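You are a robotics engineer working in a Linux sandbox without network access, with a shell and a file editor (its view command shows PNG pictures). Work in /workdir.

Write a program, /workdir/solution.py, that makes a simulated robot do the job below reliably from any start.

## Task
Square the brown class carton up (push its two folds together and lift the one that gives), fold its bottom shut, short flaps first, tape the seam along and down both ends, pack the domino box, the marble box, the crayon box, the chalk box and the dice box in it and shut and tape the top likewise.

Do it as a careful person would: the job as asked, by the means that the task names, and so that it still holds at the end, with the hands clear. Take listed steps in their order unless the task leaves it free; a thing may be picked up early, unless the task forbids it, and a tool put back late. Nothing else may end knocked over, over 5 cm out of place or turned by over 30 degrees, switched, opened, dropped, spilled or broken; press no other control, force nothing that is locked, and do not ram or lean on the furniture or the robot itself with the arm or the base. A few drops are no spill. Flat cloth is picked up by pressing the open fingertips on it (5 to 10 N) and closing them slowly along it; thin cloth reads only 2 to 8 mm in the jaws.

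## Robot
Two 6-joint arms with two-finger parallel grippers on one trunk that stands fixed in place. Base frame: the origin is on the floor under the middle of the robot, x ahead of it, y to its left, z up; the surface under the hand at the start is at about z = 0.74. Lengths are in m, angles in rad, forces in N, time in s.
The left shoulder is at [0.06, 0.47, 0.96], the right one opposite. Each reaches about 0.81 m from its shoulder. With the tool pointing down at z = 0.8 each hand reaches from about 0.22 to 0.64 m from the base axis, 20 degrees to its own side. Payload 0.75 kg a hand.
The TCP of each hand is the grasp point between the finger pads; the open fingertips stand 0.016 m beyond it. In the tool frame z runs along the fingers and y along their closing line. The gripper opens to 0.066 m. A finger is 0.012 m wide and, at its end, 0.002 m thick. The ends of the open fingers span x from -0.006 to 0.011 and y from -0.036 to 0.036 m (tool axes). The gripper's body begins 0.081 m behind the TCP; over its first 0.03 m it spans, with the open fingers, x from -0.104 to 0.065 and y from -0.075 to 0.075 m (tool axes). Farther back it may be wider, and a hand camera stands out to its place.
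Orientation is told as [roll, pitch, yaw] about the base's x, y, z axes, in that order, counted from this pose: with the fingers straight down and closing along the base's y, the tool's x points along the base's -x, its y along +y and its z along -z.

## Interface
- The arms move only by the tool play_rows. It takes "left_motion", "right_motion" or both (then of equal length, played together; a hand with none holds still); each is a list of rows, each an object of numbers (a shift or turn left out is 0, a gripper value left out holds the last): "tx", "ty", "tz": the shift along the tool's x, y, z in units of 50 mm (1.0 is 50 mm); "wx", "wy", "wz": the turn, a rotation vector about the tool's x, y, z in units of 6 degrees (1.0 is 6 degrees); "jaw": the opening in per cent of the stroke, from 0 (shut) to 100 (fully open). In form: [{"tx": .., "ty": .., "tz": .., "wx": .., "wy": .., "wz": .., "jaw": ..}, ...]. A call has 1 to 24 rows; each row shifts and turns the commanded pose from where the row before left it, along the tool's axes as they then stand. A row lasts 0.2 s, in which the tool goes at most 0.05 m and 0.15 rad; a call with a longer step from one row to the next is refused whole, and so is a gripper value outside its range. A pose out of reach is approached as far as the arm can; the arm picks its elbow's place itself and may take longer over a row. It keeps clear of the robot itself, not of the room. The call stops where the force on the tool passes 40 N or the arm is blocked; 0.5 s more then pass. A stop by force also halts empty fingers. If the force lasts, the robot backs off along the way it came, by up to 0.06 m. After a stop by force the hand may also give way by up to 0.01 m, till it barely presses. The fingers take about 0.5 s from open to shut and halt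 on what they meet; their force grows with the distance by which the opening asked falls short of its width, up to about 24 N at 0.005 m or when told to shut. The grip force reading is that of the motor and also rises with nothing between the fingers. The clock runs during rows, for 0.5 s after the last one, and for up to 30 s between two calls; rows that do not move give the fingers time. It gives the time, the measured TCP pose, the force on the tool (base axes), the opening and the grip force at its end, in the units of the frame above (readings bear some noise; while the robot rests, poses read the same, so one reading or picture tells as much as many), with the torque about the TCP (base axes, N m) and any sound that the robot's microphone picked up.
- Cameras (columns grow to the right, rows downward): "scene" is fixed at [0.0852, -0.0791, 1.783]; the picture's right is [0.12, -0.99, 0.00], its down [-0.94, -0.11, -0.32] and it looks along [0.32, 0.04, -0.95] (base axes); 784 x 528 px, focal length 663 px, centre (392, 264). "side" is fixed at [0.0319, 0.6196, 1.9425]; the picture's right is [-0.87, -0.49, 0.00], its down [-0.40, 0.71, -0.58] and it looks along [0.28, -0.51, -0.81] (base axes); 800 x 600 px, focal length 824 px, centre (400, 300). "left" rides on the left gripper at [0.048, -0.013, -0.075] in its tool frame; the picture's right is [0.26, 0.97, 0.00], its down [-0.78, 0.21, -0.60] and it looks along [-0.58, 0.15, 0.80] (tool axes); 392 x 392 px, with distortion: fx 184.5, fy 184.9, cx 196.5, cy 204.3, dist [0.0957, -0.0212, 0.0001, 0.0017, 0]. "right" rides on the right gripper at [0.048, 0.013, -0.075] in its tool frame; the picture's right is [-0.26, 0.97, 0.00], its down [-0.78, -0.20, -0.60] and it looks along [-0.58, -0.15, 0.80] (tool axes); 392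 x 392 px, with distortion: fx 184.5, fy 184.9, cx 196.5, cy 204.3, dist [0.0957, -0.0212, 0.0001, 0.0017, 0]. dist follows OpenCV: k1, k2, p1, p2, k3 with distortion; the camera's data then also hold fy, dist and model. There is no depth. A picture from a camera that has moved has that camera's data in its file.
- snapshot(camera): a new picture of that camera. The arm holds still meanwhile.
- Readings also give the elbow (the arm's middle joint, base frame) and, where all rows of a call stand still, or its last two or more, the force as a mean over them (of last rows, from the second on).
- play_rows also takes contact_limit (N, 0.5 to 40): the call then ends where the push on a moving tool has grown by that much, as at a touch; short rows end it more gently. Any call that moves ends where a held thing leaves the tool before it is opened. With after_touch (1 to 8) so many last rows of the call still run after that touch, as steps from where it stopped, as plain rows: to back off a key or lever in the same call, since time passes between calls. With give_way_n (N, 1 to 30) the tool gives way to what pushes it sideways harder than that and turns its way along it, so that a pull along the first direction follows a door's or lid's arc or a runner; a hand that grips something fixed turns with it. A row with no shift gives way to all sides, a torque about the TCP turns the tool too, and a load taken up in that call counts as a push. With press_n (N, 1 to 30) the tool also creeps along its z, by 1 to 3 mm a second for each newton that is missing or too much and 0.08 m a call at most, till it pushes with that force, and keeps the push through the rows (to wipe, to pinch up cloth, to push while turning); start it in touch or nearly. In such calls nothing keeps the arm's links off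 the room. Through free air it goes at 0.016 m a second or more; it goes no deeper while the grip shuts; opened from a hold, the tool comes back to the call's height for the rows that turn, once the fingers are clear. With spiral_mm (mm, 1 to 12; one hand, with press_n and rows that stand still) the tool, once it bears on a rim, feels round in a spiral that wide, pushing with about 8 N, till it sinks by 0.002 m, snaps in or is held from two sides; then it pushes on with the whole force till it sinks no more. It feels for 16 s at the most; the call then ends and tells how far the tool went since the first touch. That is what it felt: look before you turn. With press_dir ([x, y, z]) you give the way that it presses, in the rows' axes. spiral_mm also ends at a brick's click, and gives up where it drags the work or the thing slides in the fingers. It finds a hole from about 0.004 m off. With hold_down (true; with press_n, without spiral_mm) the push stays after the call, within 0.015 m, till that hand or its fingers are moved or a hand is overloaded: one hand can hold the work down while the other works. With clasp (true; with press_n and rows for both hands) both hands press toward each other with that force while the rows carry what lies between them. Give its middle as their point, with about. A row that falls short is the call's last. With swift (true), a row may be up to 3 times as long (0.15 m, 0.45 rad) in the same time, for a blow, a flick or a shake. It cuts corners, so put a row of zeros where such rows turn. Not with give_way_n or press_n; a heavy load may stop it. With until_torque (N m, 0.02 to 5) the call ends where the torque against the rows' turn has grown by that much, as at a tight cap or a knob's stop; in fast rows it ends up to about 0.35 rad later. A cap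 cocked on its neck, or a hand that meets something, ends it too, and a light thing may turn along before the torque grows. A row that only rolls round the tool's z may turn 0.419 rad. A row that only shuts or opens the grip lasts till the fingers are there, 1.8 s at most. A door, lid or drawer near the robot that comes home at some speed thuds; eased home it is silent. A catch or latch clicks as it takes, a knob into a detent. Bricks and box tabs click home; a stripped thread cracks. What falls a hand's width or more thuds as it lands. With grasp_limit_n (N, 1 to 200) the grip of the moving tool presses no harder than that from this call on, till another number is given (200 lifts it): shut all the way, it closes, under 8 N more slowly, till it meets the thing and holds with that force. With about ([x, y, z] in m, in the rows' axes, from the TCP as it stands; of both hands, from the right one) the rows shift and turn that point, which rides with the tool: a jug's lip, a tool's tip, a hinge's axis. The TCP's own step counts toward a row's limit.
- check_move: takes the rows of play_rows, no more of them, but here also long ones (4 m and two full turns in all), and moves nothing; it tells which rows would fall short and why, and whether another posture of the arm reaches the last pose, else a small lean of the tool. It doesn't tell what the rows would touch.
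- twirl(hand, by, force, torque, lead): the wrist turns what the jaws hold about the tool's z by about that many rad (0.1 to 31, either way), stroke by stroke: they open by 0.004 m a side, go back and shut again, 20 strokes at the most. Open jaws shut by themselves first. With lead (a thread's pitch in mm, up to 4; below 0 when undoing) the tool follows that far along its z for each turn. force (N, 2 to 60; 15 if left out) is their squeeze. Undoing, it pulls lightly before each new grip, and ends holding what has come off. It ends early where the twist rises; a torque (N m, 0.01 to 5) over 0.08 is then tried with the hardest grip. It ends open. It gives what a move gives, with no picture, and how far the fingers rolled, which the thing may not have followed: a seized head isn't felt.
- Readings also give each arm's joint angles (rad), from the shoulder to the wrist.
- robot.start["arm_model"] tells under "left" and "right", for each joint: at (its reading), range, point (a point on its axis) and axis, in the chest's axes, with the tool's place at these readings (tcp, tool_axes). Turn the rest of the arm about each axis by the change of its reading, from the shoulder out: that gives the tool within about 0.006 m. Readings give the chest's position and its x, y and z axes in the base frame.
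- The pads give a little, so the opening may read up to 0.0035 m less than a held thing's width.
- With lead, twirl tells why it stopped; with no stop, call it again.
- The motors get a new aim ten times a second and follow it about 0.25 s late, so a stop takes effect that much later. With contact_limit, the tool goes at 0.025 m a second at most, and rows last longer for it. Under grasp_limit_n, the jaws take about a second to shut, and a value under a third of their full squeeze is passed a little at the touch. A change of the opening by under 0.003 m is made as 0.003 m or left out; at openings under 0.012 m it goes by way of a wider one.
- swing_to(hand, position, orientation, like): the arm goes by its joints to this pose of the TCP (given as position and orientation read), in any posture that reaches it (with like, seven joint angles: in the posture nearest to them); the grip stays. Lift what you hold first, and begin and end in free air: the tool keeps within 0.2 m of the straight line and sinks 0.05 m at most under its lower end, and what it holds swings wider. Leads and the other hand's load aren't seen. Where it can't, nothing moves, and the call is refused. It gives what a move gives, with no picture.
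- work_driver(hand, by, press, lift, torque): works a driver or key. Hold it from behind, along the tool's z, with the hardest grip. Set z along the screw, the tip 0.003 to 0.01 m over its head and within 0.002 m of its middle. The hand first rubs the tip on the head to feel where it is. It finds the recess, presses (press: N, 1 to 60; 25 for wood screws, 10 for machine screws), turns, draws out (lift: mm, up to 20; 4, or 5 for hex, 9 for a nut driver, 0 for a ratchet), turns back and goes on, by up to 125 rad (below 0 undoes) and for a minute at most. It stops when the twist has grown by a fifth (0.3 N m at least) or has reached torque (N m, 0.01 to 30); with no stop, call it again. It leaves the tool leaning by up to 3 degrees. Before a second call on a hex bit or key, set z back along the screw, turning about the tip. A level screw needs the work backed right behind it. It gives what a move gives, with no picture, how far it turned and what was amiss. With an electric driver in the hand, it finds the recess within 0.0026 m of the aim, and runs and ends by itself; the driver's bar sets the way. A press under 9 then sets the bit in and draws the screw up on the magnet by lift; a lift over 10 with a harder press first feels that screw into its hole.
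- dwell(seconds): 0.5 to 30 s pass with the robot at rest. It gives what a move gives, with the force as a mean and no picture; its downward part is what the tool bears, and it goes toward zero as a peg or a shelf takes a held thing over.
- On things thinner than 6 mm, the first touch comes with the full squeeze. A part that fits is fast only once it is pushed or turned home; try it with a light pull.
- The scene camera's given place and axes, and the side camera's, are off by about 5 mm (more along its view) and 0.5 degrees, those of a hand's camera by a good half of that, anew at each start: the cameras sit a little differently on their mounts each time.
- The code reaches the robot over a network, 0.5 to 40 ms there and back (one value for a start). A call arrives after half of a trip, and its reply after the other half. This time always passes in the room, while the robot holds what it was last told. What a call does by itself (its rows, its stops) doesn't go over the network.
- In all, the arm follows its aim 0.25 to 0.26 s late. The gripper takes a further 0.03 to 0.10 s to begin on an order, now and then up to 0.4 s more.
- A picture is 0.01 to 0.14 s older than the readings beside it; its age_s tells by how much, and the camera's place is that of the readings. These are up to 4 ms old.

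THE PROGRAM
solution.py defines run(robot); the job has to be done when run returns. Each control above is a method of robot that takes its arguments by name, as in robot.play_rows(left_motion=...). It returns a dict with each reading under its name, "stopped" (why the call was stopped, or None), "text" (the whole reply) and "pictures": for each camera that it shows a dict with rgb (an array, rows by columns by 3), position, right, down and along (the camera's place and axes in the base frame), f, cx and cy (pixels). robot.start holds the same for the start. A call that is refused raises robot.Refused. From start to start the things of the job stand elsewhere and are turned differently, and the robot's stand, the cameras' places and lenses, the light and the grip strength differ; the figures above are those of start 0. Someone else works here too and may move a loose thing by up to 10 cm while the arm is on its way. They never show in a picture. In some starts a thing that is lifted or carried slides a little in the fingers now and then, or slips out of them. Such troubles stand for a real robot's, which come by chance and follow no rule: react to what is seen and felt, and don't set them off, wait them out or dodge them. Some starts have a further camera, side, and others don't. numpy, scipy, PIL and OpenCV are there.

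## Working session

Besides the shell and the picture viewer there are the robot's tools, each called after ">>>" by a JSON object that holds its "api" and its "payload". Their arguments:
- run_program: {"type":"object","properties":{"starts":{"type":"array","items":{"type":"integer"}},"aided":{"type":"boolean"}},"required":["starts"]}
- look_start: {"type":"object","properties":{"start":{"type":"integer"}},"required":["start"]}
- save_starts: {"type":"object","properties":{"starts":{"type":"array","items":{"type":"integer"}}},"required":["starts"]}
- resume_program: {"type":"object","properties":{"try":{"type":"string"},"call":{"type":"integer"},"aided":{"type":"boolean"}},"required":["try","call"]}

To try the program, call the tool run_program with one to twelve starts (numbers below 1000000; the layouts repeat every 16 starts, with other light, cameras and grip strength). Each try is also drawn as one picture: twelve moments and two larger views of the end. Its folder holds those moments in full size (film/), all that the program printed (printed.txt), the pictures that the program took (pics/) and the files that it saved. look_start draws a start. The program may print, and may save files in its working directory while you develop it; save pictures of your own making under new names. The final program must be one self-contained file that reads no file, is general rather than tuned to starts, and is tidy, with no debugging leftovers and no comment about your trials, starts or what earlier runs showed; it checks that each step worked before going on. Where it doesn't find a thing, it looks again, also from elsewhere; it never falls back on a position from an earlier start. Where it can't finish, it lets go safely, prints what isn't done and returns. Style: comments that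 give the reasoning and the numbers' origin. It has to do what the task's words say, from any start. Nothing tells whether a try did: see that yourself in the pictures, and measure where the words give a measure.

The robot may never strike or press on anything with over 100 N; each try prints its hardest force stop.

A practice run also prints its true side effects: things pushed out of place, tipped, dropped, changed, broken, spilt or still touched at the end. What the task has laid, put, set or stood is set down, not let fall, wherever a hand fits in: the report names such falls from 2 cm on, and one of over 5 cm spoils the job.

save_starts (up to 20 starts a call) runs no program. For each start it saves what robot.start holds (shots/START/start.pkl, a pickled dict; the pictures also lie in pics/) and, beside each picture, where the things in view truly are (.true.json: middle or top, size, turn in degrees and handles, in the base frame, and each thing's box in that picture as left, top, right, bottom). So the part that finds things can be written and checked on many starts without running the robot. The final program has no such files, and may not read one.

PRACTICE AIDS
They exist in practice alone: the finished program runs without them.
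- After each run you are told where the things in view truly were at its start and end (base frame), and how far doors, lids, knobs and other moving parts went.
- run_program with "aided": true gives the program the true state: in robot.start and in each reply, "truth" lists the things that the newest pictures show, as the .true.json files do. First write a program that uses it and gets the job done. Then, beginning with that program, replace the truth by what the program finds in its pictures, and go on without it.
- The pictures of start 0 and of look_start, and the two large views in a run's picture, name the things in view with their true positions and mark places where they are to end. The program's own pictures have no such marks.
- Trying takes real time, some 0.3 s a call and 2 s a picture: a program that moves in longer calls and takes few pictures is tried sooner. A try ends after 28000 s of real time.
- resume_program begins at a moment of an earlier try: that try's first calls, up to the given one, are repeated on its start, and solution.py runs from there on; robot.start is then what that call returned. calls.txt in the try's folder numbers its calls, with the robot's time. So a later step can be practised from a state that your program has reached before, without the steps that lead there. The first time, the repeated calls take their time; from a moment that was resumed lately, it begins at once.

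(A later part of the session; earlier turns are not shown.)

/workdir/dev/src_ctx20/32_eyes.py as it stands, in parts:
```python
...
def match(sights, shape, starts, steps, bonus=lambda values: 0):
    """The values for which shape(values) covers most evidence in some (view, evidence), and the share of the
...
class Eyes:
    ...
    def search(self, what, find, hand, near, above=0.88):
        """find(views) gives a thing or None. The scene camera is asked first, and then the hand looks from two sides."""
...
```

```bash
cd /workdir; sed -n '/def way_to/,/def tape_half/p' src/40_job.py; sed -n 352,404p runs/130_start58/log.txt | cut -c1-210
```

```text
    def way_to(gun):
        """Poses from high above the gun down to its handle. If the gun points straight away from the shoulder, the
        wrist would be stretched out and rolled to its stop: the hand then comes in on a curve and grips a little askew."""
        def path(option):
            skew, side = option
            keys = [shifted(holding(replace(gun, yaw=gun.yaw + side * (skew + swing)).pose()), height * Z)
                    for swing, height in ((35, 0.26), (25, 0.11), (0, 0.04), (0, 0))]
            return [between(a, b, part) for a, b in zip(keys, keys[1:-1]) for part in np.arange(4) / 4] + keys[-2:]

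        return path(roomiest(itertools.product((0, 4, 8, 12), (-1, 1)), lambda option, floor: reach('right', path(option)),
                             'take the gun', enough=0.015))

    def grip_gun(self, newtons):
        self.arms.grip({'right': 0}, newtons)
        if not has_gun(self.arms):
            raise Snag('the handle of the gun is not in the fingers')

    def take_gun(self):
        arms = self.arms
        arms.travel({'right': self.way_to(self.gun)[0]}, {'right': 90})
        self.find_gun([self.eyes.view('right')])
        path = self.way_to(self.gun)
        arms.travel({'right': path[0]})
        arms.follow({'right': path[1:-2]})
        arms.correct('right')
        arms.go('right', path[-2])
        arms.settle('right')
        gun, seen = self.gun, self.find_gun([self.eyes.view('right')])
        if np.linalg.norm(seen.handle - gun.handle) > 0.02:
            raise Snag('the gun has been moved')
        path, self.gun = self.way_to(self.gun), None
        arms.go('right', path[-1], step=0.015)
        arms.settle('right', rounds=1)
        self.grip_gun(FULL_GRIP)
        self.load = 'right', self.put_gun_back
        arms.follow({'right': path[-2::-1]}, step=0.025)

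    def find_gun(self, views=()):
        """If it is far from where it was last seen and has not been touched since, someone has given it a new place."""
        last, home = self.gun, self.gun_home
        gun = self.gun = views and self.eyes.gun_in(views, last) or self.eyes.gun()
        if not home:
            self.gun_home = gun
        elif last and not gun.near(last, 0.025, 15):
            self.gun_home = Gun(home.handle + gun.handle - last.handle, home.yaw + gun.yaw - last.yaw)
        self.things.update(gun.blocks())
        return gun

    def room_behind(self, gun, floor=None):
        """Between the deck and the hand that takes the gun; the robot guards its body by the joints' readings."""
        pose = holding(gun.pose())
        joints = inverse('right', pose)
        poses = [pose] if joints is None else [pose, forward('right', joints - self.arms.offsets['right'])]
        return min(BOUNDS['deck'].distance(hand_points(each, STROKE)) for each in poses)

    def gun_rest(self):
        """Where the gun is kept meanwhile: in its own place, or as far ahead of that as the hand needs."""
        home = self.gun_home
        places = (replace(home, handle=home.handle + ahead * way(home.yaw)) for ahead in np.arange(0, 0.14, 0.005))
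        return roomiest(places, self.room_behind, 'keep the gun', enough=0.018)

    def plan_lay_gun(self, gun, goal):
        """The room for the hand, its way up from the gun and its way up from where it leaves it. A gun that lies nearly
        right is dragged. Any other is hung up, turned, and laid down near the deck, from where there is room to let
        its head trail: a pushed head jams and swerves."""
        slopes, pitches = (0, 2), (0, 15, -15, 30, -30)
        if not gun.near(goal, 0.3, 45):
            slopes, goal = range(0, 91, 10), replace(goal, handle=goal.handle - way(goal.yaw) * (goal.handle[0] - 0.3) / cos(goal.yaw))

        def arc(place, camera, sweep):
            paths = ([tail_pose(place, camera, pitch, slope, sweep) for slope in slopes] for pitch in pitches)
            return roomiest(paths, room, 'lay the gun down', 0.015, -np.inf)

        def room(path, floor=None):
            hull = hand_points(path[0], STROKE)
            return min(reach('right', [backed(path[0], 0.05)] + path), self.clearance(hull, ['beyond', 'gun', 'reel']),
                       self.carton.block().distance(hull), BOUNDS['deck'].distance(hull) - 0.018)       # the robot's own guard

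        ways = ((arc(gun, camera, 0.6), arc(goal, camera, 1.1)) for camera in (1, -1))
        return roomiest(((min(map(room, both)), *both) for both in ways), lambda plan, floor: plan[0], 'lay the gun down', 0.015, -np.inf)

    def plan_drag_gun(self, gun, goal):
        """From and to where the fingertips go on the reel, to get the gun to where its tail can be lifted."""
        top = level(gun.blocks()['reel'].top) + Z * (TABLE + GUN_THICK + 0.016)
        inward = unit(level(SHOULDER['right'] - top))
        start = roomiest((tip_at(top, frame(lean(inward, pitch), inward)) for pitch in (5, 20, 35, 50)),
                         lambda pose, floor: reach('right', [backed(pose, 0.05), shifted(pose, -0.03 * Z)]), 'reach the gun')
        body = np.vstack([part.footprint() for part in gun.blocks().values()])

        def room(shift, floor):
            def rooms():
                yield min(BOUNDS['deck'].distance(body + shift), self.carton.block().distance(body + shift))
                yield reach('right', [shifted(start, shift)])
                for part in 1, 0.6:        # it lags behind the fingers
                    yield self.plan_lay_gun(replace(gun, handle=gun.handle + part * shift), goal)[0]
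            return least_of(rooms(), floor)

        shifts = (far * way(bearing(inward) + off) for far in (0.08, 0.14, 0.2, 0.28) for off in (0, 30, -30, 60, -60, 100, -100, 140, -140, 180))
        return start, shifted(start, roomiest(shifts, room, 'drag the gun', 0.015, -0.03))

    def plan_topple_gun(self, gun, goal):
        """From and to where the fingertips go on the reel of a gun on edge, to lay it flat. A mere push would slide it.
        They bear toward the end that is down, so as not to rock it."""
        top = level(gun.blocks()['reel'].top) + Z * (TABLE + 2 * REEL_RADIUS + 0.016) + way(gun.yaw) * (0.012 if gun.side else -0.008)
        inward, body = unit(level(SHOULDER['right'] - top)), np.vstack([part.footprint() for part in gun.blocks().values()])

        def poses(option):
            toward, pitch, camera = option
            return [tip_at(top + far * toward, frame(lean(inward, pitch), camera * toward)) for far in (-0.006, 0.085)]

        def room(option, floor):
            (start, end), fallen = poses(option), body + 0.07 * option[0]
            return min(reach('right', [backed(start, 0.05), start, end]), self.carton.block().distance(fallen), BOUNDS['deck'].distance(fallen))

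        ways = sorted((way(gun.yaw + 90), way(gun.yaw - 90)), key=lambda toward: toward @ (gun.handle - goal.handle))
        return poses(roomiest(itertools.product(ways, (5, 20, 35), (1, -1)), room, 'lay the gun flat', 0.012))

    def lay_gun(self, goal):
        arms, gun, self.gun = self.arms, self.gun, None
        if abs(gun.side) != 1:
            return self.drag('right', *self.plan_topple_gun(gun, goal), 30)
        room, up, down = self.plan_lay_gun(gun, goal)
        if room < 0.003:
            return self.drag('right', *self.plan_drag_gun(gun, goal), 50)
        hung = len(up) > 2
        self.arrive({'right': up[0]}, {'right': 100})
        self.grip_gun(15 if hung else FULL_GRIP)       # enough for its weight, and little enough to let it swing

        def lay():
            arms.travel({'right': shifted(down[-1], 0.03 * Z * hung)}, step=0.015)
            arms.wait(3)
            arms.track(lambda index: {'right': down[int(index)]}, range(len(down))[::-1], pieces=2, limit=0.02)
            arms.let_go({'right': 100})
            self.load = None
            self.withdraw('right')

        self.load = 'right', lay
        arms.follow({'right': up[1:] + [shifted(up[-1], 0.03 * Z * hung)]}, step=0.015)
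        lay()
        self.park('right')

    def bring_gun(self, goal, good_enough):
        for _ in range(10):
            if good_enough(self.find_gun()):
                return
            self.note('lay gun', self.gun, goal())
            self.lay_gun(goal())
        raise Snag('the gun does not lie right')

    def ready_gun(self):
        """A gun that has fallen, or lies too near the deck, is first laid where it can be taken."""
        self.bring_gun(self.gun_rest, lambda gun: gun.near(self.gun_rest(), 0.08, 30) and self.room_behind(gun) > 0.008)

    def return_gun(self):
        self.bring_gun(lambda: self.gun_home, lambda gun: gun.near(self.gun_home, 0.03, 20))

    def put_gun_back(self):
        arms, path = self.arms, self.way_to(self.gun_rest())
        arms.travel({'right': path[0]}, step=0.035)
        arms.follow({'right': path[1:-3]})
        arms.correct('right')
        arms.follow({'right': path[-3:-1]})
        arms.settle('right', rounds=3)
        arms.go('right', shifted(path[-1], 0.002 * Z), step=0.01)
        arms.let_go({'right': 90})
        self.load = None
        arms.follow({'right': path[-2::-1]})

    def tape_half(self):
269     ~ l t=532.6 at [ 0.294 -0.103  0.947] miss [-1  7 -8] rot [2 1 1] bias [ 0 -5  0] F [1 0 8] w 0.0657 q [ 1.3  0.5  1.4 -0.6  0.5  0.9]
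270     ~ l t=533.6 at [ 0.295 -0.106  0.946] miss [-2 10 -7] rot [3 1 1] bias [ 0 -5 -9] F [ 1 -2 12] w 0.0657 q [ 1.3  0.5  1.4 -0.7  0.5  0.9]
271     ~ l t=534.5 at [ 0.293 -0.098  0.946] miss [ 0  2 -6] rot [1 0 0] bias [-1  3 -9] F [-1  2 15] w 0.0657 q [ 1.3  0.5  1.4 -0.6  0.5  0.8]
272     ~ r t=536.2 at [ 0.385 -0.194  1.034] miss [ 0 -2 12] rot [ 1 -1  0] bias [0 0 0] F [ 0 -1 -1] w 0.0659 q [0.6 0.3 1.3 0.2 1.6 1.5]
273     ~ r t=541.1 at [ 0.223 -0.62   1.115] miss [-3  0  5] rot [-1  0  0] bias [0 0 0] F [ 1 -1  2] w 0.0659 q [-0.8 -0.4  1.8  0.   1.8 -0.7]
274 fit C(0.383,-0.155 y-46.4 c90 L90 R90 N90 F90) 0.922 0.020
277     ~ r t=553.0 at [ 0.433 -0.644  1.022] miss [-1 -3  1] rot [0 1 0] bias [0 0 0] F [0 0 0] w 0.0591 q [-0.9  0.2  2.3  1.9  1.4  2.1]
278 gun None 0 0
278 gun None 0 0
278 gun None 0 0
279 gun Gun(handle=array([ 0.387, -0.635,  0.769]), yaw=np.float64(7.5), side=1) 0.519 0.898
279 gun Gun(handle=array([ 0.404, -0.635,  0.769]), yaw=np.float64(-174.0), side=-1) 0.530 0.000
279 gun Gun(handle=array([ 0.393, -0.639,  0.769]), yaw=np.float64(15.75), side=0) 0.444 0.356
280     ~ r t=554.6 at [ 0.432 -0.641  1.018] miss [ 0 -3  5] rot [-1  0  0] bias [0 0 0] F [-1  2  0] w 0.0591 q [-0.9  0.2  2.3  1.9  1.4  2.2]
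281   !! stopped in row 11 (right hand): the force on the tool passed its limit at 40 N (the readings are from after the stop); the commanded pose is now the measured one
281     ~ r t=557.7 at [ 0.432 -0.629  0.844] miss [ -3   3 -23] rot [-6 -2  1] bias [0 0 0] F [1 0 1] w 0.0562 q [-0.9  0.9  1.8  1.4  1.7  2. ]
281 SNAG shut the bottom and tape one half of it stopped in row 11 (right hand): the force on the tool passed its limit at 40 N (the readings are from after the stop); the commanded pose is now the measured one
282 == snag t=558 None l miss [0 0 0] F [0 0 6] w 0.0657 r miss [0 0 0] F [1 0 1] w 0.0562
283     ~ r t=558.4 at [ 0.432 -0.629  0.844] miss [0 0 0] rot [0 0 0] bias [0 0 0] F [-1  0  5] w 0.0513 q [-0.9  0.9  1.8  1.4  1.7  2. ]
284     ~ r t=559.3 at [ 0.432 -0.63   0.848] miss [ 0  1 -3] rot [0 0 0] bias [0 0 0] F [-1 -1 11] w 0.0638 q [-0.9  0.9  1.8  1.5  1.8  2. ]
285     ~ r t=560.5 at [ 0.413 -0.65   0.864] miss [-1 -3 10] rot [1 0 1] bias [0 0 0] F [ 2 -2 -3] w 0.0659 q [-1.   0.8  1.8  1.4  1.8  2. ]
286     ~ r t=562.2 at [ 0.409 -0.645  1.039] miss [ 4 -5 11] rot [1 0 1] bias [0 0 0] F [ 1 -1 -1] w 0.0659 q [-1.   0.4  1.9  1.5  1.8  2.4]
287     ~ l t=562.9 at [ 0.291 -0.103  0.955] miss [ 1  2 -3] rot [0 0 0] bias [0 0 0] F [-1  2  5] w 0.0659 q [ 1.3  0.5  1.4 -0.6  0.5  0.8]
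288     ~ l t=563.7 at [ 0.291 -0.103  0.955] miss [ 1  2 -3] rot [0 0 0] bias [0 0 0] F [0 1 4] w 0.0659 q [ 1.3  0.5  1.4 -0.6  0.5  0.8]
289     ~ l t=565.0 at [ 0.278 -0.087  0.993] miss [-1  1 13] rot [-1  0  0] bias [0 0 0] F [ 1 -3 -1] w 0.0657 q [ 1.3  0.4  1.4 -0.5  0.6  0.8]
290     ~ l t=565.9 at [ 0.277 -0.087  1.034] miss [ 2  0 18] rot [-2 -1  0] bias [0 0 0] F [ 0  0 -1] w 0.0657 q [ 1.3  0.4  1.3 -0.4  0.8  0.6]
292     ~ l t=573.1 at [0.224 0.551 1.118] miss [-4 -1  2] rot [1 0 0] bias [0 0 0] F [1 1 1] w 0.0657 q [-0.5 -0.6  1.9  0.   1.8 -0.5]
292     ~ r t=573.1 at [ 0.215 -0.613  1.114] miss [ 5 -7  6] rot [1 0 1] bias [0 0 0] F [ 1 -2  2] w 0.0659 q [-0.7 -0.5  1.9 -0.   1.8 -0.7]
293 fit C(0.385,-0.154 y-46.2 c90 L90 R90 N50 F50) 0.917 0.025
293 gun Gun(handle=array([ 0.39 , -0.638,  0.769]), yaw=np.float64(11.25), side=1) 0.539 0.902
293 gun Gun(handle=array([ 0.408, -0.636,  0.769]), yaw=np.float64(-169.5), side=-1) 0.544 0.000
293 gun Gun(handle=array([ 0.441, -0.594,  0.769]), yaw=np.float64(-1.5), side=2) 0.488 0.323
293 lay gun Gun(handle=array([ 0.441, -0.594,  0.769]), yaw=np.float64(-1.5), side=2) Gun(handle=array([ 0.442, -0.593,  0.769]), yaw=np.float64(-2.25), side=1)
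294     ~ r t=578.8 at [ 0.501 -0.596  0.983] miss [10 -3  5] rot [1 0 0] bias [0 0 0] F [-3  0  0] w 0.0199 q [-0.3  0.3  1.4 -0.   1.3  1.3]
295     ~ r t=579.9 at [ 0.52  -0.6    0.932] miss [-4  0 -5] rot [1 1 0] bias [ 8 -2  4] F [1 0 1] w 0.0199 q [-0.3  0.4  1.5 -0.   1.2  1.3]
296     ~ r t=580.6 at [ 0.518 -0.601  0.929] miss [-2  1 -1] rot [0 0 0] bias [ 4 -2  0] F [0 0 1] w 0.0199 q [-0.3  0.4  1.5  0.   1.2  1.3]
297     ~ r t=581.7 at [ 0.524 -0.603  0.88 ] miss [-4  1 -2] rot [0 1 0] bias [ 4 -2  0] F [1 0 0] w 0.0199 q [-0.3  0.5  1.5  0.   1.1  1.3]
298     ~ r t=582.4 at [ 0.519 -0.602  0.876] miss [0 0 2] rot [0 0 0] bias [ 1 -1 -2] F [1 0 1] w 0.0199 q [-0.3  0.5  1.5  0.   1.1  1.3]
299     ~ r t=583.3 at [ 0.519 -0.602  0.871] miss [0 0 1] rot [0 0 0] bias [ 1 -1 -2] F [1 0 0] w 0.0199 q [-0.3  0.5  1.5  0.   1.   1.3]
300     ~ r t=584.0 at [ 0.52  -0.602  0.868] miss [0 0 1] rot [0 0 0] bias [ 1 -1 -2] F [0 0 0] w 0.0199 q [-0.3  0.5  1.5  0.   1.   1.3]
301     ~ r t=584.7 at [ 0.52  -0.602  0.865] miss [0 0 1] rot [0 0 0] bias [ 1 -1 -2] F [ 0 -1  1] w 0.0199 q [-0.3  0.5  1.5  0.   1.   1.3]
302     ~ r t=585.4 at [ 0.521 -0.602  0.863] miss [-1  1  0] rot [0 0 0] bias [ 1 -1 -2] F [1 0 2] w 0.0199 q [-0.3  0.5  1.5  0.   1.   1.3]
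303     ~ r t=586.1 at [ 0.52  -0.602  0.859] miss [0 0 1] rot [0 0 0] bias [ 1 -1 -2] F [0 0 0] w 0.0199 q [-0.3  0.5  1.6  0.   1.   1.3]
304     ~ r t=586.9 at [ 0.52  -0.603  0.856] miss [0 1 1] rot [0 0 0] bias [ 1 -1 -2] F [1 0 2] w 0.0199 q [-0.3  0.5  1.6  0.   1.   1.3]
305     ~ r t=587.6 at [ 0.521 -0.603  0.853] miss [-1  2  1] rot [0 0 0] bias [ 1 -1 -2] F [0 0 1] w 0.0199 q [-0.3  0.5  1.6  0.   1.   1.3]
306     ~ r t=588.3 at [ 0.521 -0.603  0.85 ] miss [-1  2  1] rot [0 0 0] bias [ 1 -1 -2] F [0 0 1] w 0.0199 q [-0.3  0.5  1.6  0.   1.   1.3]
307     ~ r t=589.0 at [ 0.521 -0.603  0.848] miss [-1  2  0] rot [0 0 0] bias [ 1 -1 -2] F [0 0 0] w 0.0199 q [-0.3  0.5  1.6  0.   1.   1.3]
308     ~ r t=589.7 at [ 0.521 -0.603  0.845] miss [-1  2  0] rot [0 0 0] bias [ 1 -1 -2] F [ 1 -1  2] w 0.0199 q [-0.3  0.5  1.6  0.   1.   1.3]
309     ~ r t=590.4 at [ 0.521 -0.603  0.842] miss [-2  2  0] rot [0 0 0] bias [ 1 -1 -2] F [ 0 -2  1] w 0.0199 q [-0.3  0.5  1.6  0.   1.   1.3]
310     ~ r t=591.1 at [ 0.521 -0.603  0.839] miss [-1  1  0] rot [0 0 0] bias [ 1 -1 -2] F [ 1 -1  1] w 0.0199 q [-0.3  0.5  1.6  0.   1.   1.3]
311     ~ r t=591.8 at [ 0.521 -0.603  0.835] miss [-1  1  1] rot [0 0 0] bias [ 1 -1 -2] F [1 0 1] w 0.0199 q [-0.3  0.5  1.6  0.   0.9  1.3]
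311 SNAG shut the bottom and tape one half of it nothing was felt under the hand touch_down:346 < drag:1484 < lay_gun:2056 < bring_gun:2082 < ready_gun:2087 < tape_half:2106
312 == snag t=592 None r miss [-1  1  1] F [1 0 1] w 0.0199
```

```bash
cd /workdir; ls runs/130_start58/shots | grep jpg | tail -22 | tr '\n' ' '; grep -n " gun " runs/130_start58/log.txt | cut -c1-150 | head -12; sed -n '/    def gun_in/,/    def box_in/p' src/32_eyes.py; python3 dev/mont.py 2 700 runs/130_start58/shots/0278_*.jpg runs/130_start58/shots/0279_*.jpg runs/130_start58/shots/0293_*.jpg runs/130_start58/shots/0274_*.jpg
```

```text
0064_scene.jpg 0118_scene.jpg 0136_scene.jpg 0150_scene.jpg 0165_scene.jpg 0192_scene.jpg 0208_scene.jpg 0250_scene.jpg 0274_scene.jpg 0278_right.jpg 0279_scene.jpg 0282_scene.jpg 0293_scene.jpg 0312_scene.jpg 0318_scene.jpg 0336_scene.jpg 0342_scene.jpg 0361_scene.jpg 0367_scene.jpg 0385_scene.jpg 0391_scene.jpg 0411_scene.jpg 32:45 gun Gun(handle=array([ 0.386, -0.635,  0.769]), yaw=np.float64(7.5), side=1) 0.522 0.894
33:45 gun Gun(handle=array([ 0.404, -0.635,  0.769]), yaw=np.float64(-174.0), side=-1) 0.528 0.000
34:45 gun Gun(handle=array([ 0.394, -0.639,  0.769]), yaw=np.float64(15.0), side=0) 0.451 0.353
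260:192 gun Gun(handle=array([ 0.387, -0.636,  0.769]), yaw=np.float64(7.875), side=1) 0.518 0.900
261:192 gun Gun(handle=array([ 0.404, -0.636,  0.769]), yaw=np.float64(-174.0), side=-1) 0.529 0.000
262:192 gun Gun(handle=array([ 0.394, -0.639,  0.769]), yaw=np.float64(17.25), side=0) 0.432 0.352
359:278 gun None 0 0
360:278 gun None 0 0
361:278 gun None 0 0
362:279 gun Gun(handle=array([ 0.387, -0.635,  0.769]), yaw=np.float64(7.5), side=1) 0.519 0.898
363:279 gun Gun(handle=array([ 0.404, -0.635,  0.769]), yaw=np.float64(-174.0), side=-1) 0.530 0.000
364:279 gun Gun(handle=array([ 0.393, -0.639,  0.769]), yaw=np.float64(15.75), side=0) 0.444 0.356
    def gun_in(self, views, near=None):
        sights = [(view, view.colour('chalk') - view.colour('table', 'card')) for view in views]

        def fit(side):
            """The gun, and the shares of its handle and its reel that show."""
            def gun(values):
                return Gun(level(values) + Z * (TABLE + GUN_THICK / 2), values[2], side)

            starts = [(*(spot - back * way(yaw))[:2], yaw) for spot in self.gun_spots(views, Gun.RESTS[side][1])
                      for yaw in range(-180, 180, 15) for back in (0, 0.13)] + ([(*near.handle[:2], near.yaw)] if near else [])
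            reels = [(view, view.colour('chalk' if abs(side) == 1 else 'tape') - view.colour('table')) for view in views]
            values, share = match(sights, lambda v: gun(v).shape()[:1], starts, (0.01, 0.01, 6),
                                  lambda v: sum(view.cover(evidence, gun(v).shape()[1:])[0] for view, evidence in reels))
            if not share:
                return None, 0, 0
            return gun(values), share, max(np.divide(*view.cover(evidence > 0, gun(values).shape()[1:])) for view, evidence in reels)

        for sides in (1,), (-1,), (0, 2):
            found, handle, reel = max(map(fit, sides), key=lambda each: each[1] + each[2])
            note('gun', found, handle, reel)
            # Unless the gun lies on its frame, that hides half of the handle from above, and three quarters on a slant.
            if reel > 0.3 and handle > (0.6 if sides == (1,) else 0.2 if len(views) > 1 and reel > 0.8 else 0.42):
                return found
        return None

    def gun(self):
        """A gun that has fallen may lie at the picture's edge: the hand then looks at what shows of it."""
        spots = self.gun_spots([self.view()]) or [(0.42, -0.6, TABLE)]
        return self.search('the tape gun', self.gun_in, 'right', np.median(spots, axis=0))

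    @staticmethod
    def box_in(views, name, floor, where, near=None):
```

View /workdir/v/m.png

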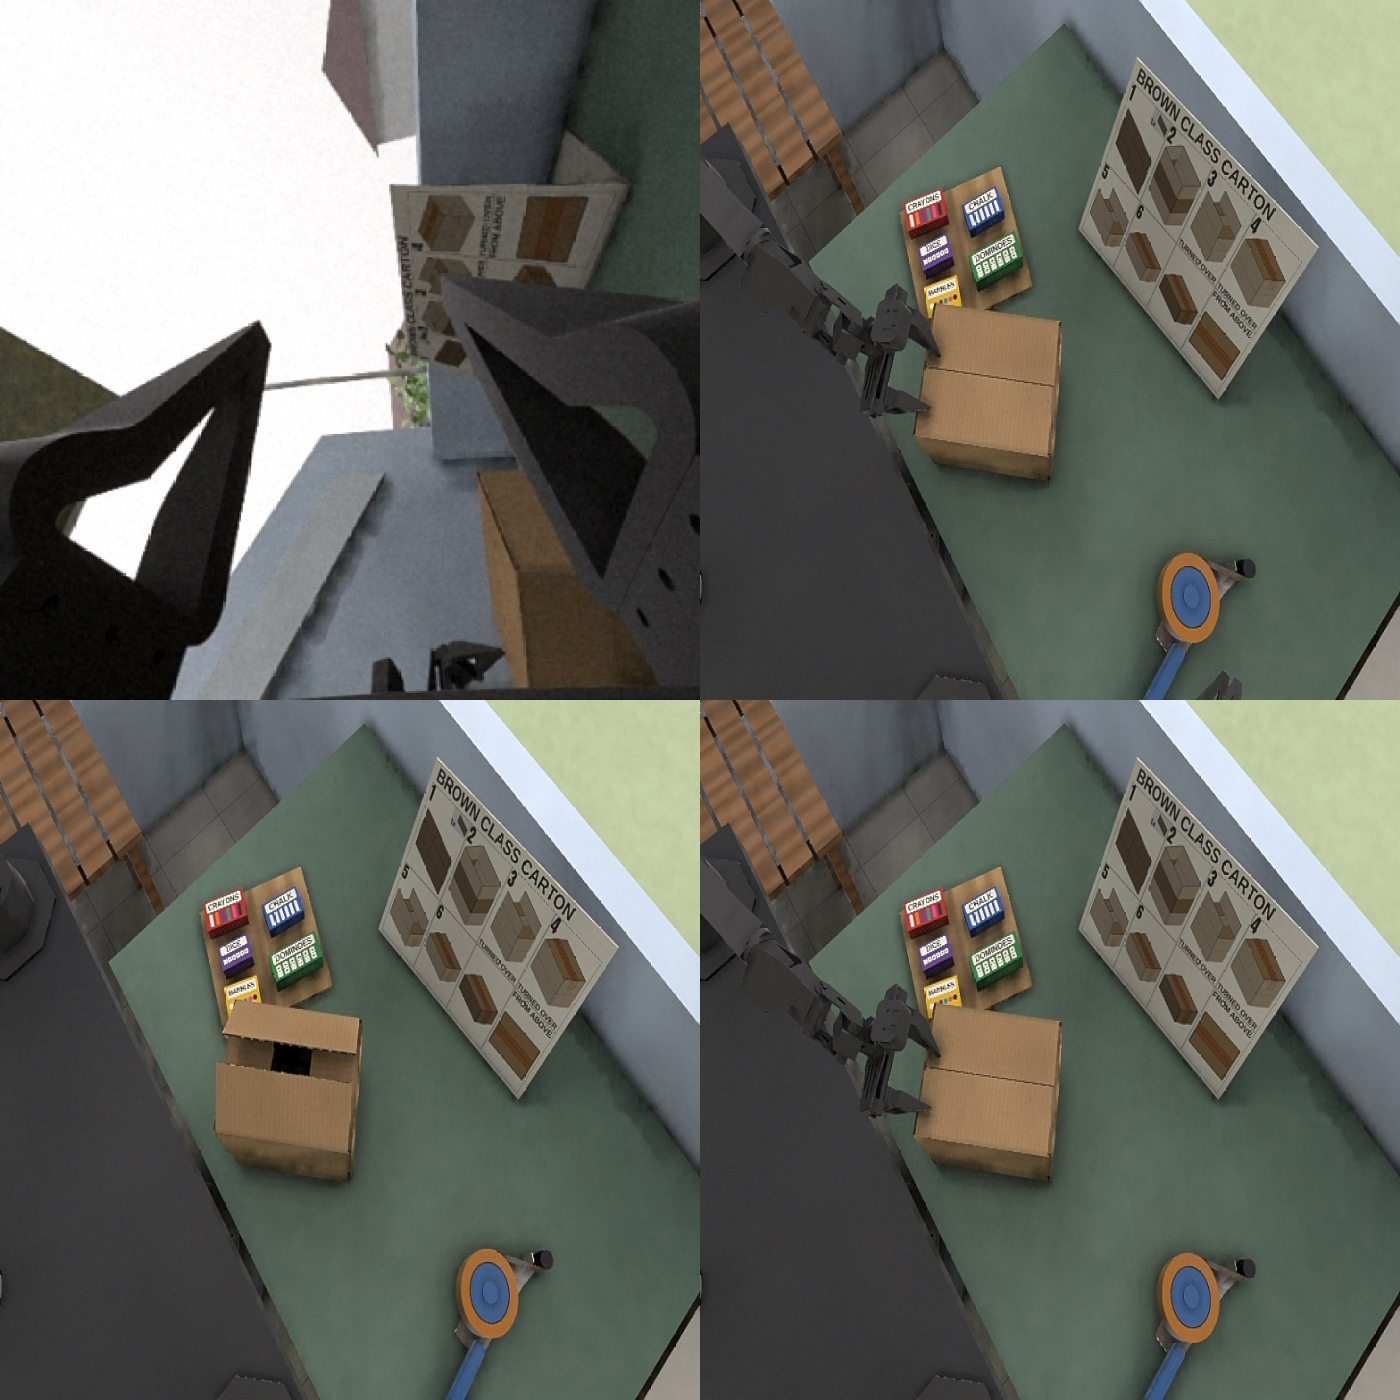

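```bash
cd /workdir; sed -n '/^class View/,/^class Eyes/p' src/32_eyes.py; sed -n '/    def search/,/    def gun_in/p' src/32_eyes.py | tail -45
```

```text
class View:
    """A picture without its lens's distortion, and the pose of its camera (right, down, along).
    A shape is a list of convex solids, each given by its corners."""

    def __init__(self, picture, pose, gains=None):
        self.pose, self.size = pose, picture['rgb'].shape[1::-1]
        self.lens = np.array([[picture['f'], 0, picture['cx'] - 0.5], [0, picture.get('fy', picture['f']), picture['cy'] - 0.5], [0, 0, 1]])
        rgb = cv2.undistort(np.float32(picture['rgb']) / 255, self.lens, np.float64(picture.get('dist', [0] * 5)))
        self.gains = self.balance(rgb) if gains is None else gains
        self.rgb = cv2.GaussianBlur(rgb, (0, 0), 0.7) * self.gains
        self.hue, self.saturation, self.value = cv2.split(cv2.cvtColor(self.rgb, cv2.COLOR_RGB2HSV))

    def balance(self, rgb):
        """The gains for red, green and blue that give the table its usual colour."""
        window, mask, _ = self.stencil([cuboid(np.array([0.42, -0.15, TABLE]), 0, (0.4, 0.9, 0))])
        seen = rgb[window][mask > 0]
        table = np.median(seen[(seen[:, 1] > 1.06 * seen[:, 0]) & (seen[:, 1] > 0.9 * seen[:, 2]) & (seen[:, 1] > 0.2)], axis=0)
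        return TABLE_RGB * table[1] / table

    def colour(self, *names):
        found = np.zeros(self.hue.shape, bool)
        for hue, within, least, most in map(COLOURS.get, names):
            found |= (np.abs(near_angle(self.hue - hue, 0)) < within) & (self.saturation > least) & (self.saturation <= most)
        return np.float32(found & (self.value > 0.08))

    def white(self):
        return np.float32((self.saturation < 0.2) & (self.value > 0.5)) * (1 - self.colour('table'))

    def pixels(self, points, pose=None):
        position, axes = pose or self.pose
        seen = (points - position) @ axes @ self.lens.T
        return seen[..., :2] / np.maximum(seen[..., 2:], 0.01)

    def point(self, pixel, z):
        ray = self.pose[1] @ np.linalg.solve(self.lens, (*pixel, 1))
        return self.pose[0] + ray * (z - self.pose[0][2]) / ray[2]

    def stencil(self, shape):
        """The shape's outline, filled in: the part of the picture that holds it, its mask there, and its whole area."""
        solids = [np.clip(self.pixels(solid), -300, 1100) for solid in shape]
        low, high = np.int32(np.vstack(solids).min(axis=0)) - 1, np.int32(np.vstack(solids).max(axis=0)) + 2
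        mask = np.zeros((high - low)[::-1], np.uint8)
        for solid in solids:
            cv2.fillConvexPoly(mask, cv2.convexHull(np.int32(16 * (solid - low))), 1, shift=4)
        (left, top), (right, bottom) = np.clip([low, high], 0, self.size)
        return np.s_[top:bottom, left:right], mask[top - low[1]:, left - low[0]:][:bottom - top, :right - left], cv2.countNonZero(mask)

    def mask(self, shape):
        whole, (window, mask, _) = np.zeros(self.hue.shape, np.float32), self.stencil(shape)
        whole[window] = mask
        return whole

    def cover(self, evidence, shape):
        """The sum of the evidence within the shape's outline, and the area of that."""
        window, mask, area = self.stencil(shape)
        return float((evidence[window] * mask).sum()), area

    @cached_property
    def edges(self):
        """Where the brightness changes, from 0 to 1."""
        shade = np.log(self.value + 0.05)
        return cv2.GaussianBlur(np.hypot(*np.gradient(shade)).clip(0, 0.1) / 0.1, (0, 0), 1.2)

    def trace(self, line):
        """How many pixels of edge there are along a line."""
        pixels = np.float32(np.linspace(*self.pixels(line), 30))[None]
        return cv2.remap(self.edges, pixels, None, cv2.INTER_LINEAR).mean() * np.linalg.norm(pixels[0, 0] - pixels[0, -1])

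    def misfit(self, evidence, shape):
        """What speaks against the shape within its outline and for it just outside, as a share of its area."""
        inside = self.mask(shape)
        around = cv2.dilate(inside, np.ones((31, 31))) - inside
        return ((evidence < 0) * inside + (evidence > 0) * around).sum() / max(inside.sum(), 1)

    def taped(self, carton, face, places):
        """Whether tape shows at these places along a face's seam. Its saturation is 0.25 above that of the card beside it."""
        def saturation(sides):
            points = np.array([[carton.at(*face.place(along, side, -ROLLER_RADIUS)) for side in sides] for along in places])
            return np.median(cv2.remap(self.saturation, np.float32(self.pixels(points)), None, cv2.INTER_LINEAR), axis=1)
        note('taped', saturation(np.linspace(-0.012, 0.012, 7)), saturation((-0.05, -0.04, 0.04, 0.05)))
        return saturation(np.linspace(-0.012, 0.012, 7)) > np.median(saturation((-0.05, -0.04, 0.04, 0.05))) + 0.1

    def blobs(self, colour, z):
        """Where the larger patches of a colour are, if they are at this height."""
        _, _, stats, middles = cv2.connectedComponentsWithStats(np.uint8(cv2.dilate(self.colour(colour), np.ones((3, 3)))))
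        return [self.point(middle, z) for middle, area in zip(middles[1:], stats[1:, cv2.CC_STAT_AREA]) if area > 60]

    def rim(self, shape):
        """Pixels at which card borders on the table, of those patches of card that lie mostly in the shape."""
        count, labels = cv2.connectedComponents(cv2.morphologyEx(np.uint8(self.colour('card')), cv2.MORPH_OPEN, np.ones((3, 3))))
        inside = np.bincount(labels.ravel(), self.mask(shape).ravel()) / np.bincount(labels.ravel())
        card = np.uint8((inside > 0.4)[labels] & (labels > 0))
        table = cv2.dilate(cv2.erode(self.colour('table'), np.ones((3, 3))), np.ones((9, 9)))
        return np.argwhere((card - cv2.erode(card, np.ones((3, 3)))) * table)[:, ::-1]

    def beyond(self, pixels, shape, pose):
        """How far these pixels lie outside the shape's outline, seen from this pose."""
        distances = []
        for solid in shape:
            corners = self.pixels(solid, pose)
            corners = corners[cv2.convexHull(np.float32(corners), returnPoints=False)[:, 0]]
            sides = np.roll(corners, -1, axis=0) - corners
            normals = sides[:, ::-1] * (1, -1) / np.linalg.norm(sides, axis=1)[:, None]
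            distances.append(((pixels[:, None] - corners) * normals).sum(axis=2).max(axis=1))
        return np.min(distances, axis=0)


def match(sights, shape, starts, steps, bonus=lambda values: 0):
    """The values for which shape(values) covers most evidence in some (view, evidence), and the share of the
    outline that the best of those views speaks for."""
    def score(values):
        solids = shape(values)
        return sum(view.cover(evidence, solids)[0] for view, evidence in sights) + bonus(values)

    ends = [climb(score, start, steps, 2) for start in sorted(starts, key=score, reverse=True)[:3]]
    if not ends:
        return None, 0.0
    best, _ = climb(score, max(ends, key=lambda end: end[1])[0], np.divide(steps, 2), 4)
    return best, max(np.divide(*view.cover(evidence >= 1, shape(best))) for view, evidence in sights)


FINGER_CORNERS = np.array([(0.0095, -FINGER, TIP), (0.0095, FINGER, TIP)])      # the ones that a hand's camera sees best


def finger_corners(views, mount):
    """The pixels of the open fingertips' corners. In the mean of several views the card is behind them, and redder."""
    red, found = np.mean([view.rgb[..., 0] for view in views], axis=0), []
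    for corner in FINGER_CORNERS:
        pixel, along_end, along_finger = views[0].pixels(corner - [(0, 0, 0), (0.01, 0, 0), (-0.002, -0.1 * corner[1], 0.01)], mount)
        left, top = np.int32(pixel) - 24
        window = np.uint8(255 * red[top:top + 48, left:left + 48])
        dark = np.argwhere(cv2.threshold(window, 0, 1, cv2.THRESH_BINARY_INV | cv2.THRESH_OTSU)[1])[:, ::-1] + (left, top)
        out = unit(unit(pixel - along_end) + unit(pixel - along_finger))
        found.append(dark[np.argsort(dark @ out)[-3:]].mean(axis=0) + 1.5 * out)      # blur rounds the corner off
    return np.array(found)


def calibrate(blank, scene, shots, mounts):
    """Fit the outline of the flat carton in the scene and in each hand's (view, joints). Returns the carton, the scene
    camera's pose, and for each hand the offsets of its joints and the pose of its camera in the tool."""
    tips = {hand: finger_corners([view for view, _ in shots[hand]], mounts[hand]) for hand in HANDS}
    # What each value is likely to be off by: the carton, the cameras as the task tells it, and the arm's and wrist's joints.
    camera = np.array([0.005, 0.005, 0.01] + [np.radians(0.5)] * 3)
    spread = np.concatenate([(0.05, 0.05, 10), camera] + [np.radians((1.5, 1, 1, 3, 2, 3)), 0.6 * camera] * 2)

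    def unpack(values):
        shift, lens, *arms = np.split(values * spread, np.arange(3, 33, 6))
        flat = Blank(blank.middle + level(shift), blank.yaw + shift[2])
        return flat, moved(scene.pose, lens), dict(zip(HANDS, arms[::2])), {hand: moved(mounts[hand], arm) for hand, arm in zip(HANDS, arms[1::2])}

    def cameras(values):
        flat, fixed, offsets, riding = unpack(values)
        return flat.shape(), riding, [(scene, fixed)] + [(view, compose(forward(hand, joints + offsets[hand]), riding[hand]))
                                                          for hand in HANDS for view, joints in shots[hand]]

    def misses(values):
        shape, riding, posed = cameras(values)
        # Split in nine, the values' own part stays small enough not to be taken for outliers.
        return np.concatenate([values / 3] * 9 + [view.beyond(rim, shape, pose) / 1.5 for (view, pose), rim in zip(posed, rims)] + [
            (shots[hand][0][0].pixels(FINGER_CORNERS, riding[hand]) - tips[hand]).ravel() for hand in HANDS])

    values = np.zeros(len(spread))
    for loss in 'soft_l1', 'cauchy':
        shape, _, posed = cameras(values)
        for view, pose in posed:
            view.pose = pose if view is not scene else view.pose
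        rims = [rim[::max(1, len(rim) // 40)] for rim in (view.rim(shape) for view, _ in posed)]
        fit = least_squares(misses, values, loss=loss, ftol=1e-4, max_nfev=40)
        values = fit.x
    return *unpack(values), 1.5 * np.median(np.abs(fit.fun[9 * len(values):]))


def viewpoints(hand, target, count, above=0.88):
    """Postures from which the hand's camera sees the target over its fingertips, as unlike each other as can be."""
    sight, eye = frame(np.array([-0.43, -0.15 * MIRROR[hand], 0.8]), X), np.array([0.048, 0.013 * MIRROR[hand], -0.075])
    postures = []
    for tilt, side, roll in itertools.product((10, 25, 40), range(0, 360, 45), range(0, 360, 45)):
        axes = frame(lean(way(side), tilt), way(roll)) @ sight.T
        pose = target - 0.34 * lean(way(side), tilt) - axes @ eye, axes
        hull = hand_points(pose, STROKE)
        if reach(hand, [pose]) > 0.015 and hull[:, 2].min() > above and hull[:, 0].max() < 0.58 and pose[0][0] > 0.25:
            postures.append(inverse(hand, pose))
    inward = level(SHOULDER[hand] - target) + 0.3 * X
    if len(postures) < 3 * count and np.linalg.norm(inward) > 0.1:      # the lens is wide, and sees it off the middle too
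        return viewpoints(hand, target + 0.04 * unit(inward), count, above)
    chosen = sorted(postures, key=lambda q: np.abs(q - inverse(hand, PARKED[hand])).max())[:1]
    while len(chosen) < min(count, len(postures)):
        # The nearer a joint is to the shoulder, the more it moves the hand.
        chosen.append(max(postures, key=lambda q: np.linalg.norm((q - chosen) * (2, 2, 2, 1, 1.5, 0.6), axis=1).min()))
    return chosen


SEARCH = np.arange(-0.12, 0.121, 0.04)       # someone may have moved a thing by 10 cm


class Eyes:
            return Blank(level(values), values[2], max(values[3], 1))

        starts = [(*guess.middle[:2] + (x, y), guess.yaw + yaw, corner) for x in SEARCH for y in SEARCH for yaw in (-20, 0, 20) for corner in (5, 45)]
        values, share = match([(view, self.card(view)) for view in views], lambda v: tube(v).shape(), starts, (0.015, 0.015, 6, 8))
        return self.fits(views, tube(values), share)

    def tube(self, guess):
        return self.search('the opened carton', lambda views: self.tube_in(views, guess), 'right', guess.at(0.05), 0.96)

    def carton_in(self, views, guess):
        """First the walls are placed, then each flap is tried at all angles. Its free edge shows even in front of card."""
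        def carton(values):
            return Carton(level(values), values[2], guess.rim, values[3], dict(zip(guess.flaps, values[4:])))

        def bonus(values):
            """In pixels; a flap that is 20 degrees from where it is expected costs about two rows of them."""
            tried = carton(values)
            return sum(4 * view.trace(tried.edge(wall, FLAP)) for view in views for wall in tried.flaps) - 12 * np.abs(values[4:] - flaps).sum()

        sights, flaps = [(view, self.card(view)) for view in views], np.array(list(guess.flaps.values()), float)
        starts = [(*guess.middle[:2] + (x, y), guess.yaw + yaw, guess.corner) for x in SEARCH for y in SEARCH for yaw in range(-75, 76, 25)]
        values, _ = match(sights, lambda v: carton([*v, *flaps]).shape(), starts, (0.015, 0.015, 6, 8))
        values, picks, folded = np.append(values, flaps), np.eye(8)[4:], guess.flaps['far'] > 20
        # Folded flaps lie within the outline, where they are hard to see. They are known by touch instead.
        for _ in range(0 if folded else 2):
            starts = [values + pick * (angle - values @ pick) for pick in picks for angle in range(-40, 111, 10)]
            values, share = match(sights, lambda v: carton(v).shape(), [values] + starts, (0.004, 0.004, 2, 3, 6, 6, 6, 6), bonus)
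        if folded or guess.rim == RIM_ON_BOTTOM:
            # Long flaps that are down, above or below, keep the corners square, and with less left open the fit is closer.
            rest = [90, *values[4:]]
            place, share = match(sights, lambda v: carton([*v, *rest]).shape(), [values[:3]], (0.004, 0.004, 2))
            values = [*place, *rest]
        return self.fits(views, carton(values), share)

    def carton(self, guess):
        hand = 'right' if all(self.arms.aim[each] is PARKED[each] for each in HANDS) else None
        return self.search('the carton', lambda views: self.carton_in(views, guess), hand, guess.at(0), guess.rim + FLAP + 0.04)

    @staticmethod
    def gun_spots(views, rise=0):
        """Its handle and hub are blue as the chalk box is, but it is on the right."""
        spots = (spot for view in views for spot in view.blobs('chalk', TABLE + GUN_THICK / 2 + rise))
        return [spot for spot in spots if 0.15 < spot[0] < 0.85 and -0.95 < spot[1] < -0.28]

    def gun_in(self, views, near=None):
```

```bash
cd /workdir; cat > /tmp/g.py <<'EOF'
import glob,re,collections
H=collections.Counter(); odd=[]
for f in sorted(glob.glob('/workdir/runs/1[0-3]*/log.txt')):
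    L=[l for l in open(f) if re.match(r'\d+ gun Gun',l)]
    for i,l in enumerate(L):
        m=re.search(r'^(\d+) .*array\((.*)\), yaw=.*?\(?(-?[\d.]+)\)?, side=(-?\d)\) ([\d.]+) ([\d.]+)',l)
        if m and m[4]=='1':
            h,r=float(m[5]),float(m[6]); H[(round(h,1),round(r,1))]+=1
            if h<=0.6 and r>0.5 or h>0.6 and 0.3<r<0.65: odd.append((f.split('/')[-2],m[1],m[2],m[3],h,r,[re.search(r'side=(.*)',x)[1] for x in L[i+1:i+3] if x.split()[0]==m[1]]))
for h in sorted({k[0] for k in H}): print(h,{r:H[(h,r)] for r in sorted({k[1] for k in H}) if H[(h,r)]})
for o in odd[:45]: print(*o)
print(len(odd))
EOF
python3 /tmp/g.py
```

```text
0.4 {0.0: 1}
0.5 {0.0: 1, 0.1: 1, 0.9: 8}
0.6 {0.1: 2}
0.7 {0.0: 42}
0.8 {0.0: 7, 0.8: 3, 0.9: 55, 1.0: 3}
0.9 {0.4: 1, 0.5: 3, 0.6: 8, 0.7: 9, 0.8: 56, 0.9: 274, 1.0: 41}
1.0 {0.4: 1, 0.5: 2, 0.6: 6, 0.7: 10, 0.8: 4}
123_start40 269 [ 0.44 , -0.509,  0.769] -2.25 0.94 0.573 []
123_start42 263 [ 0.385, -0.633,  0.769] 6.75 0.948 0.568 []
123_start44 261 [ 0.404, -0.566,  0.769] -13.125 0.951 0.47 []
123_start44 380 [ 0.405, -0.563,  0.769] -9.0 0.94 0.463 []
123_start44 886 [ 0.401, -0.562,  0.769] -9.75 0.956 0.444 []
123_start44 1076 [ 0.4  , -0.56 ,  0.769] -9.375 0.949 0.418 []
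127_start48 275 [ 0.367, -0.595,  0.769] 10.125 0.948 0.599 []
127_start48 391 [ 0.363, -0.59 ,  0.769] 12.0 0.952 0.632 []
127_start48 852 [ 0.367, -0.588,  0.769] 12.0 0.952 0.641 []
127_start49 300 [ 0.474, -0.6  ,  0.769] 17.625 0.949 0.529 []
127_start49 416 [ 0.47 , -0.599,  0.769] 19.5 0.93 0.499 []
127_start49 922 [ 0.467, -0.598,  0.769] 18.75 0.927 0.551 []
127_start49 1057 [ 0.469, -0.599,  0.769] 19.5 0.954 0.562 []
127_start52 907 [ 0.412, -0.516,  0.769] 10.125 0.957 0.648 []
127_start62 457 [ 0.361, -0.546,  0.769] -12.75 0.934 0.575 []
127_start62 726 [ 0.357, -0.548,  0.769] -12.375 0.93 0.562 []
130_start56 332 [ 0.44 , -0.513,  0.769] -1.875 0.956 0.545 []
130_start56 468 [ 0.437, -0.509,  0.769] 1.5 0.946 0.649 []
130_start56 934 [ 0.437, -0.51 ,  0.769] 1.875 0.957 0.641 []
130_start58 45 [ 0.386, -0.635,  0.769] 7.5 0.522 0.894 ['-1) 0.528 0.000', '0) 0.451 0.353']
130_start58 192 [ 0.387, -0.636,  0.769] 7.875 0.518 0.9 ['-1) 0.529 0.000', '0) 0.432 0.352']
130_start58 279 [ 0.387, -0.635,  0.769] 7.5 0.519 0.898 ['-1) 0.530 0.000', '0) 0.444 0.356']
130_start58 293 [ 0.39 , -0.638,  0.769] 11.25 0.539 0.902 ['-1) 0.544 0.000', '2) 0.488 0.323']
130_start58 318 [ 0.389, -0.638,  0.769] 11.25 0.528 0.896 ['-1) 0.548 0.000', '0) 0.458 0.348']
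130_start58 342 [ 0.39 , -0.638,  0.769] 11.25 0.544 0.904 ['-1) 0.548 0.000', '0) 0.461 0.348']
130_start58 367 [ 0.39 , -0.638,  0.769] 11.25 0.534 0.904 ['-1) 0.546 0.000', '0) 0.459 0.350']
130_start58 391 [ 0.39 , -0.637,  0.769] 11.25 0.534 0.899 ['-1) 0.542 0.000', '2) 0.528 0.311']
130_start60 261 [ 0.408, -0.563,  0.769] -12.0 0.923 0.607 []
130_start60 1228 [ 0.4  , -0.558,  0.769] -9.375 0.953 0.589 []
29
```

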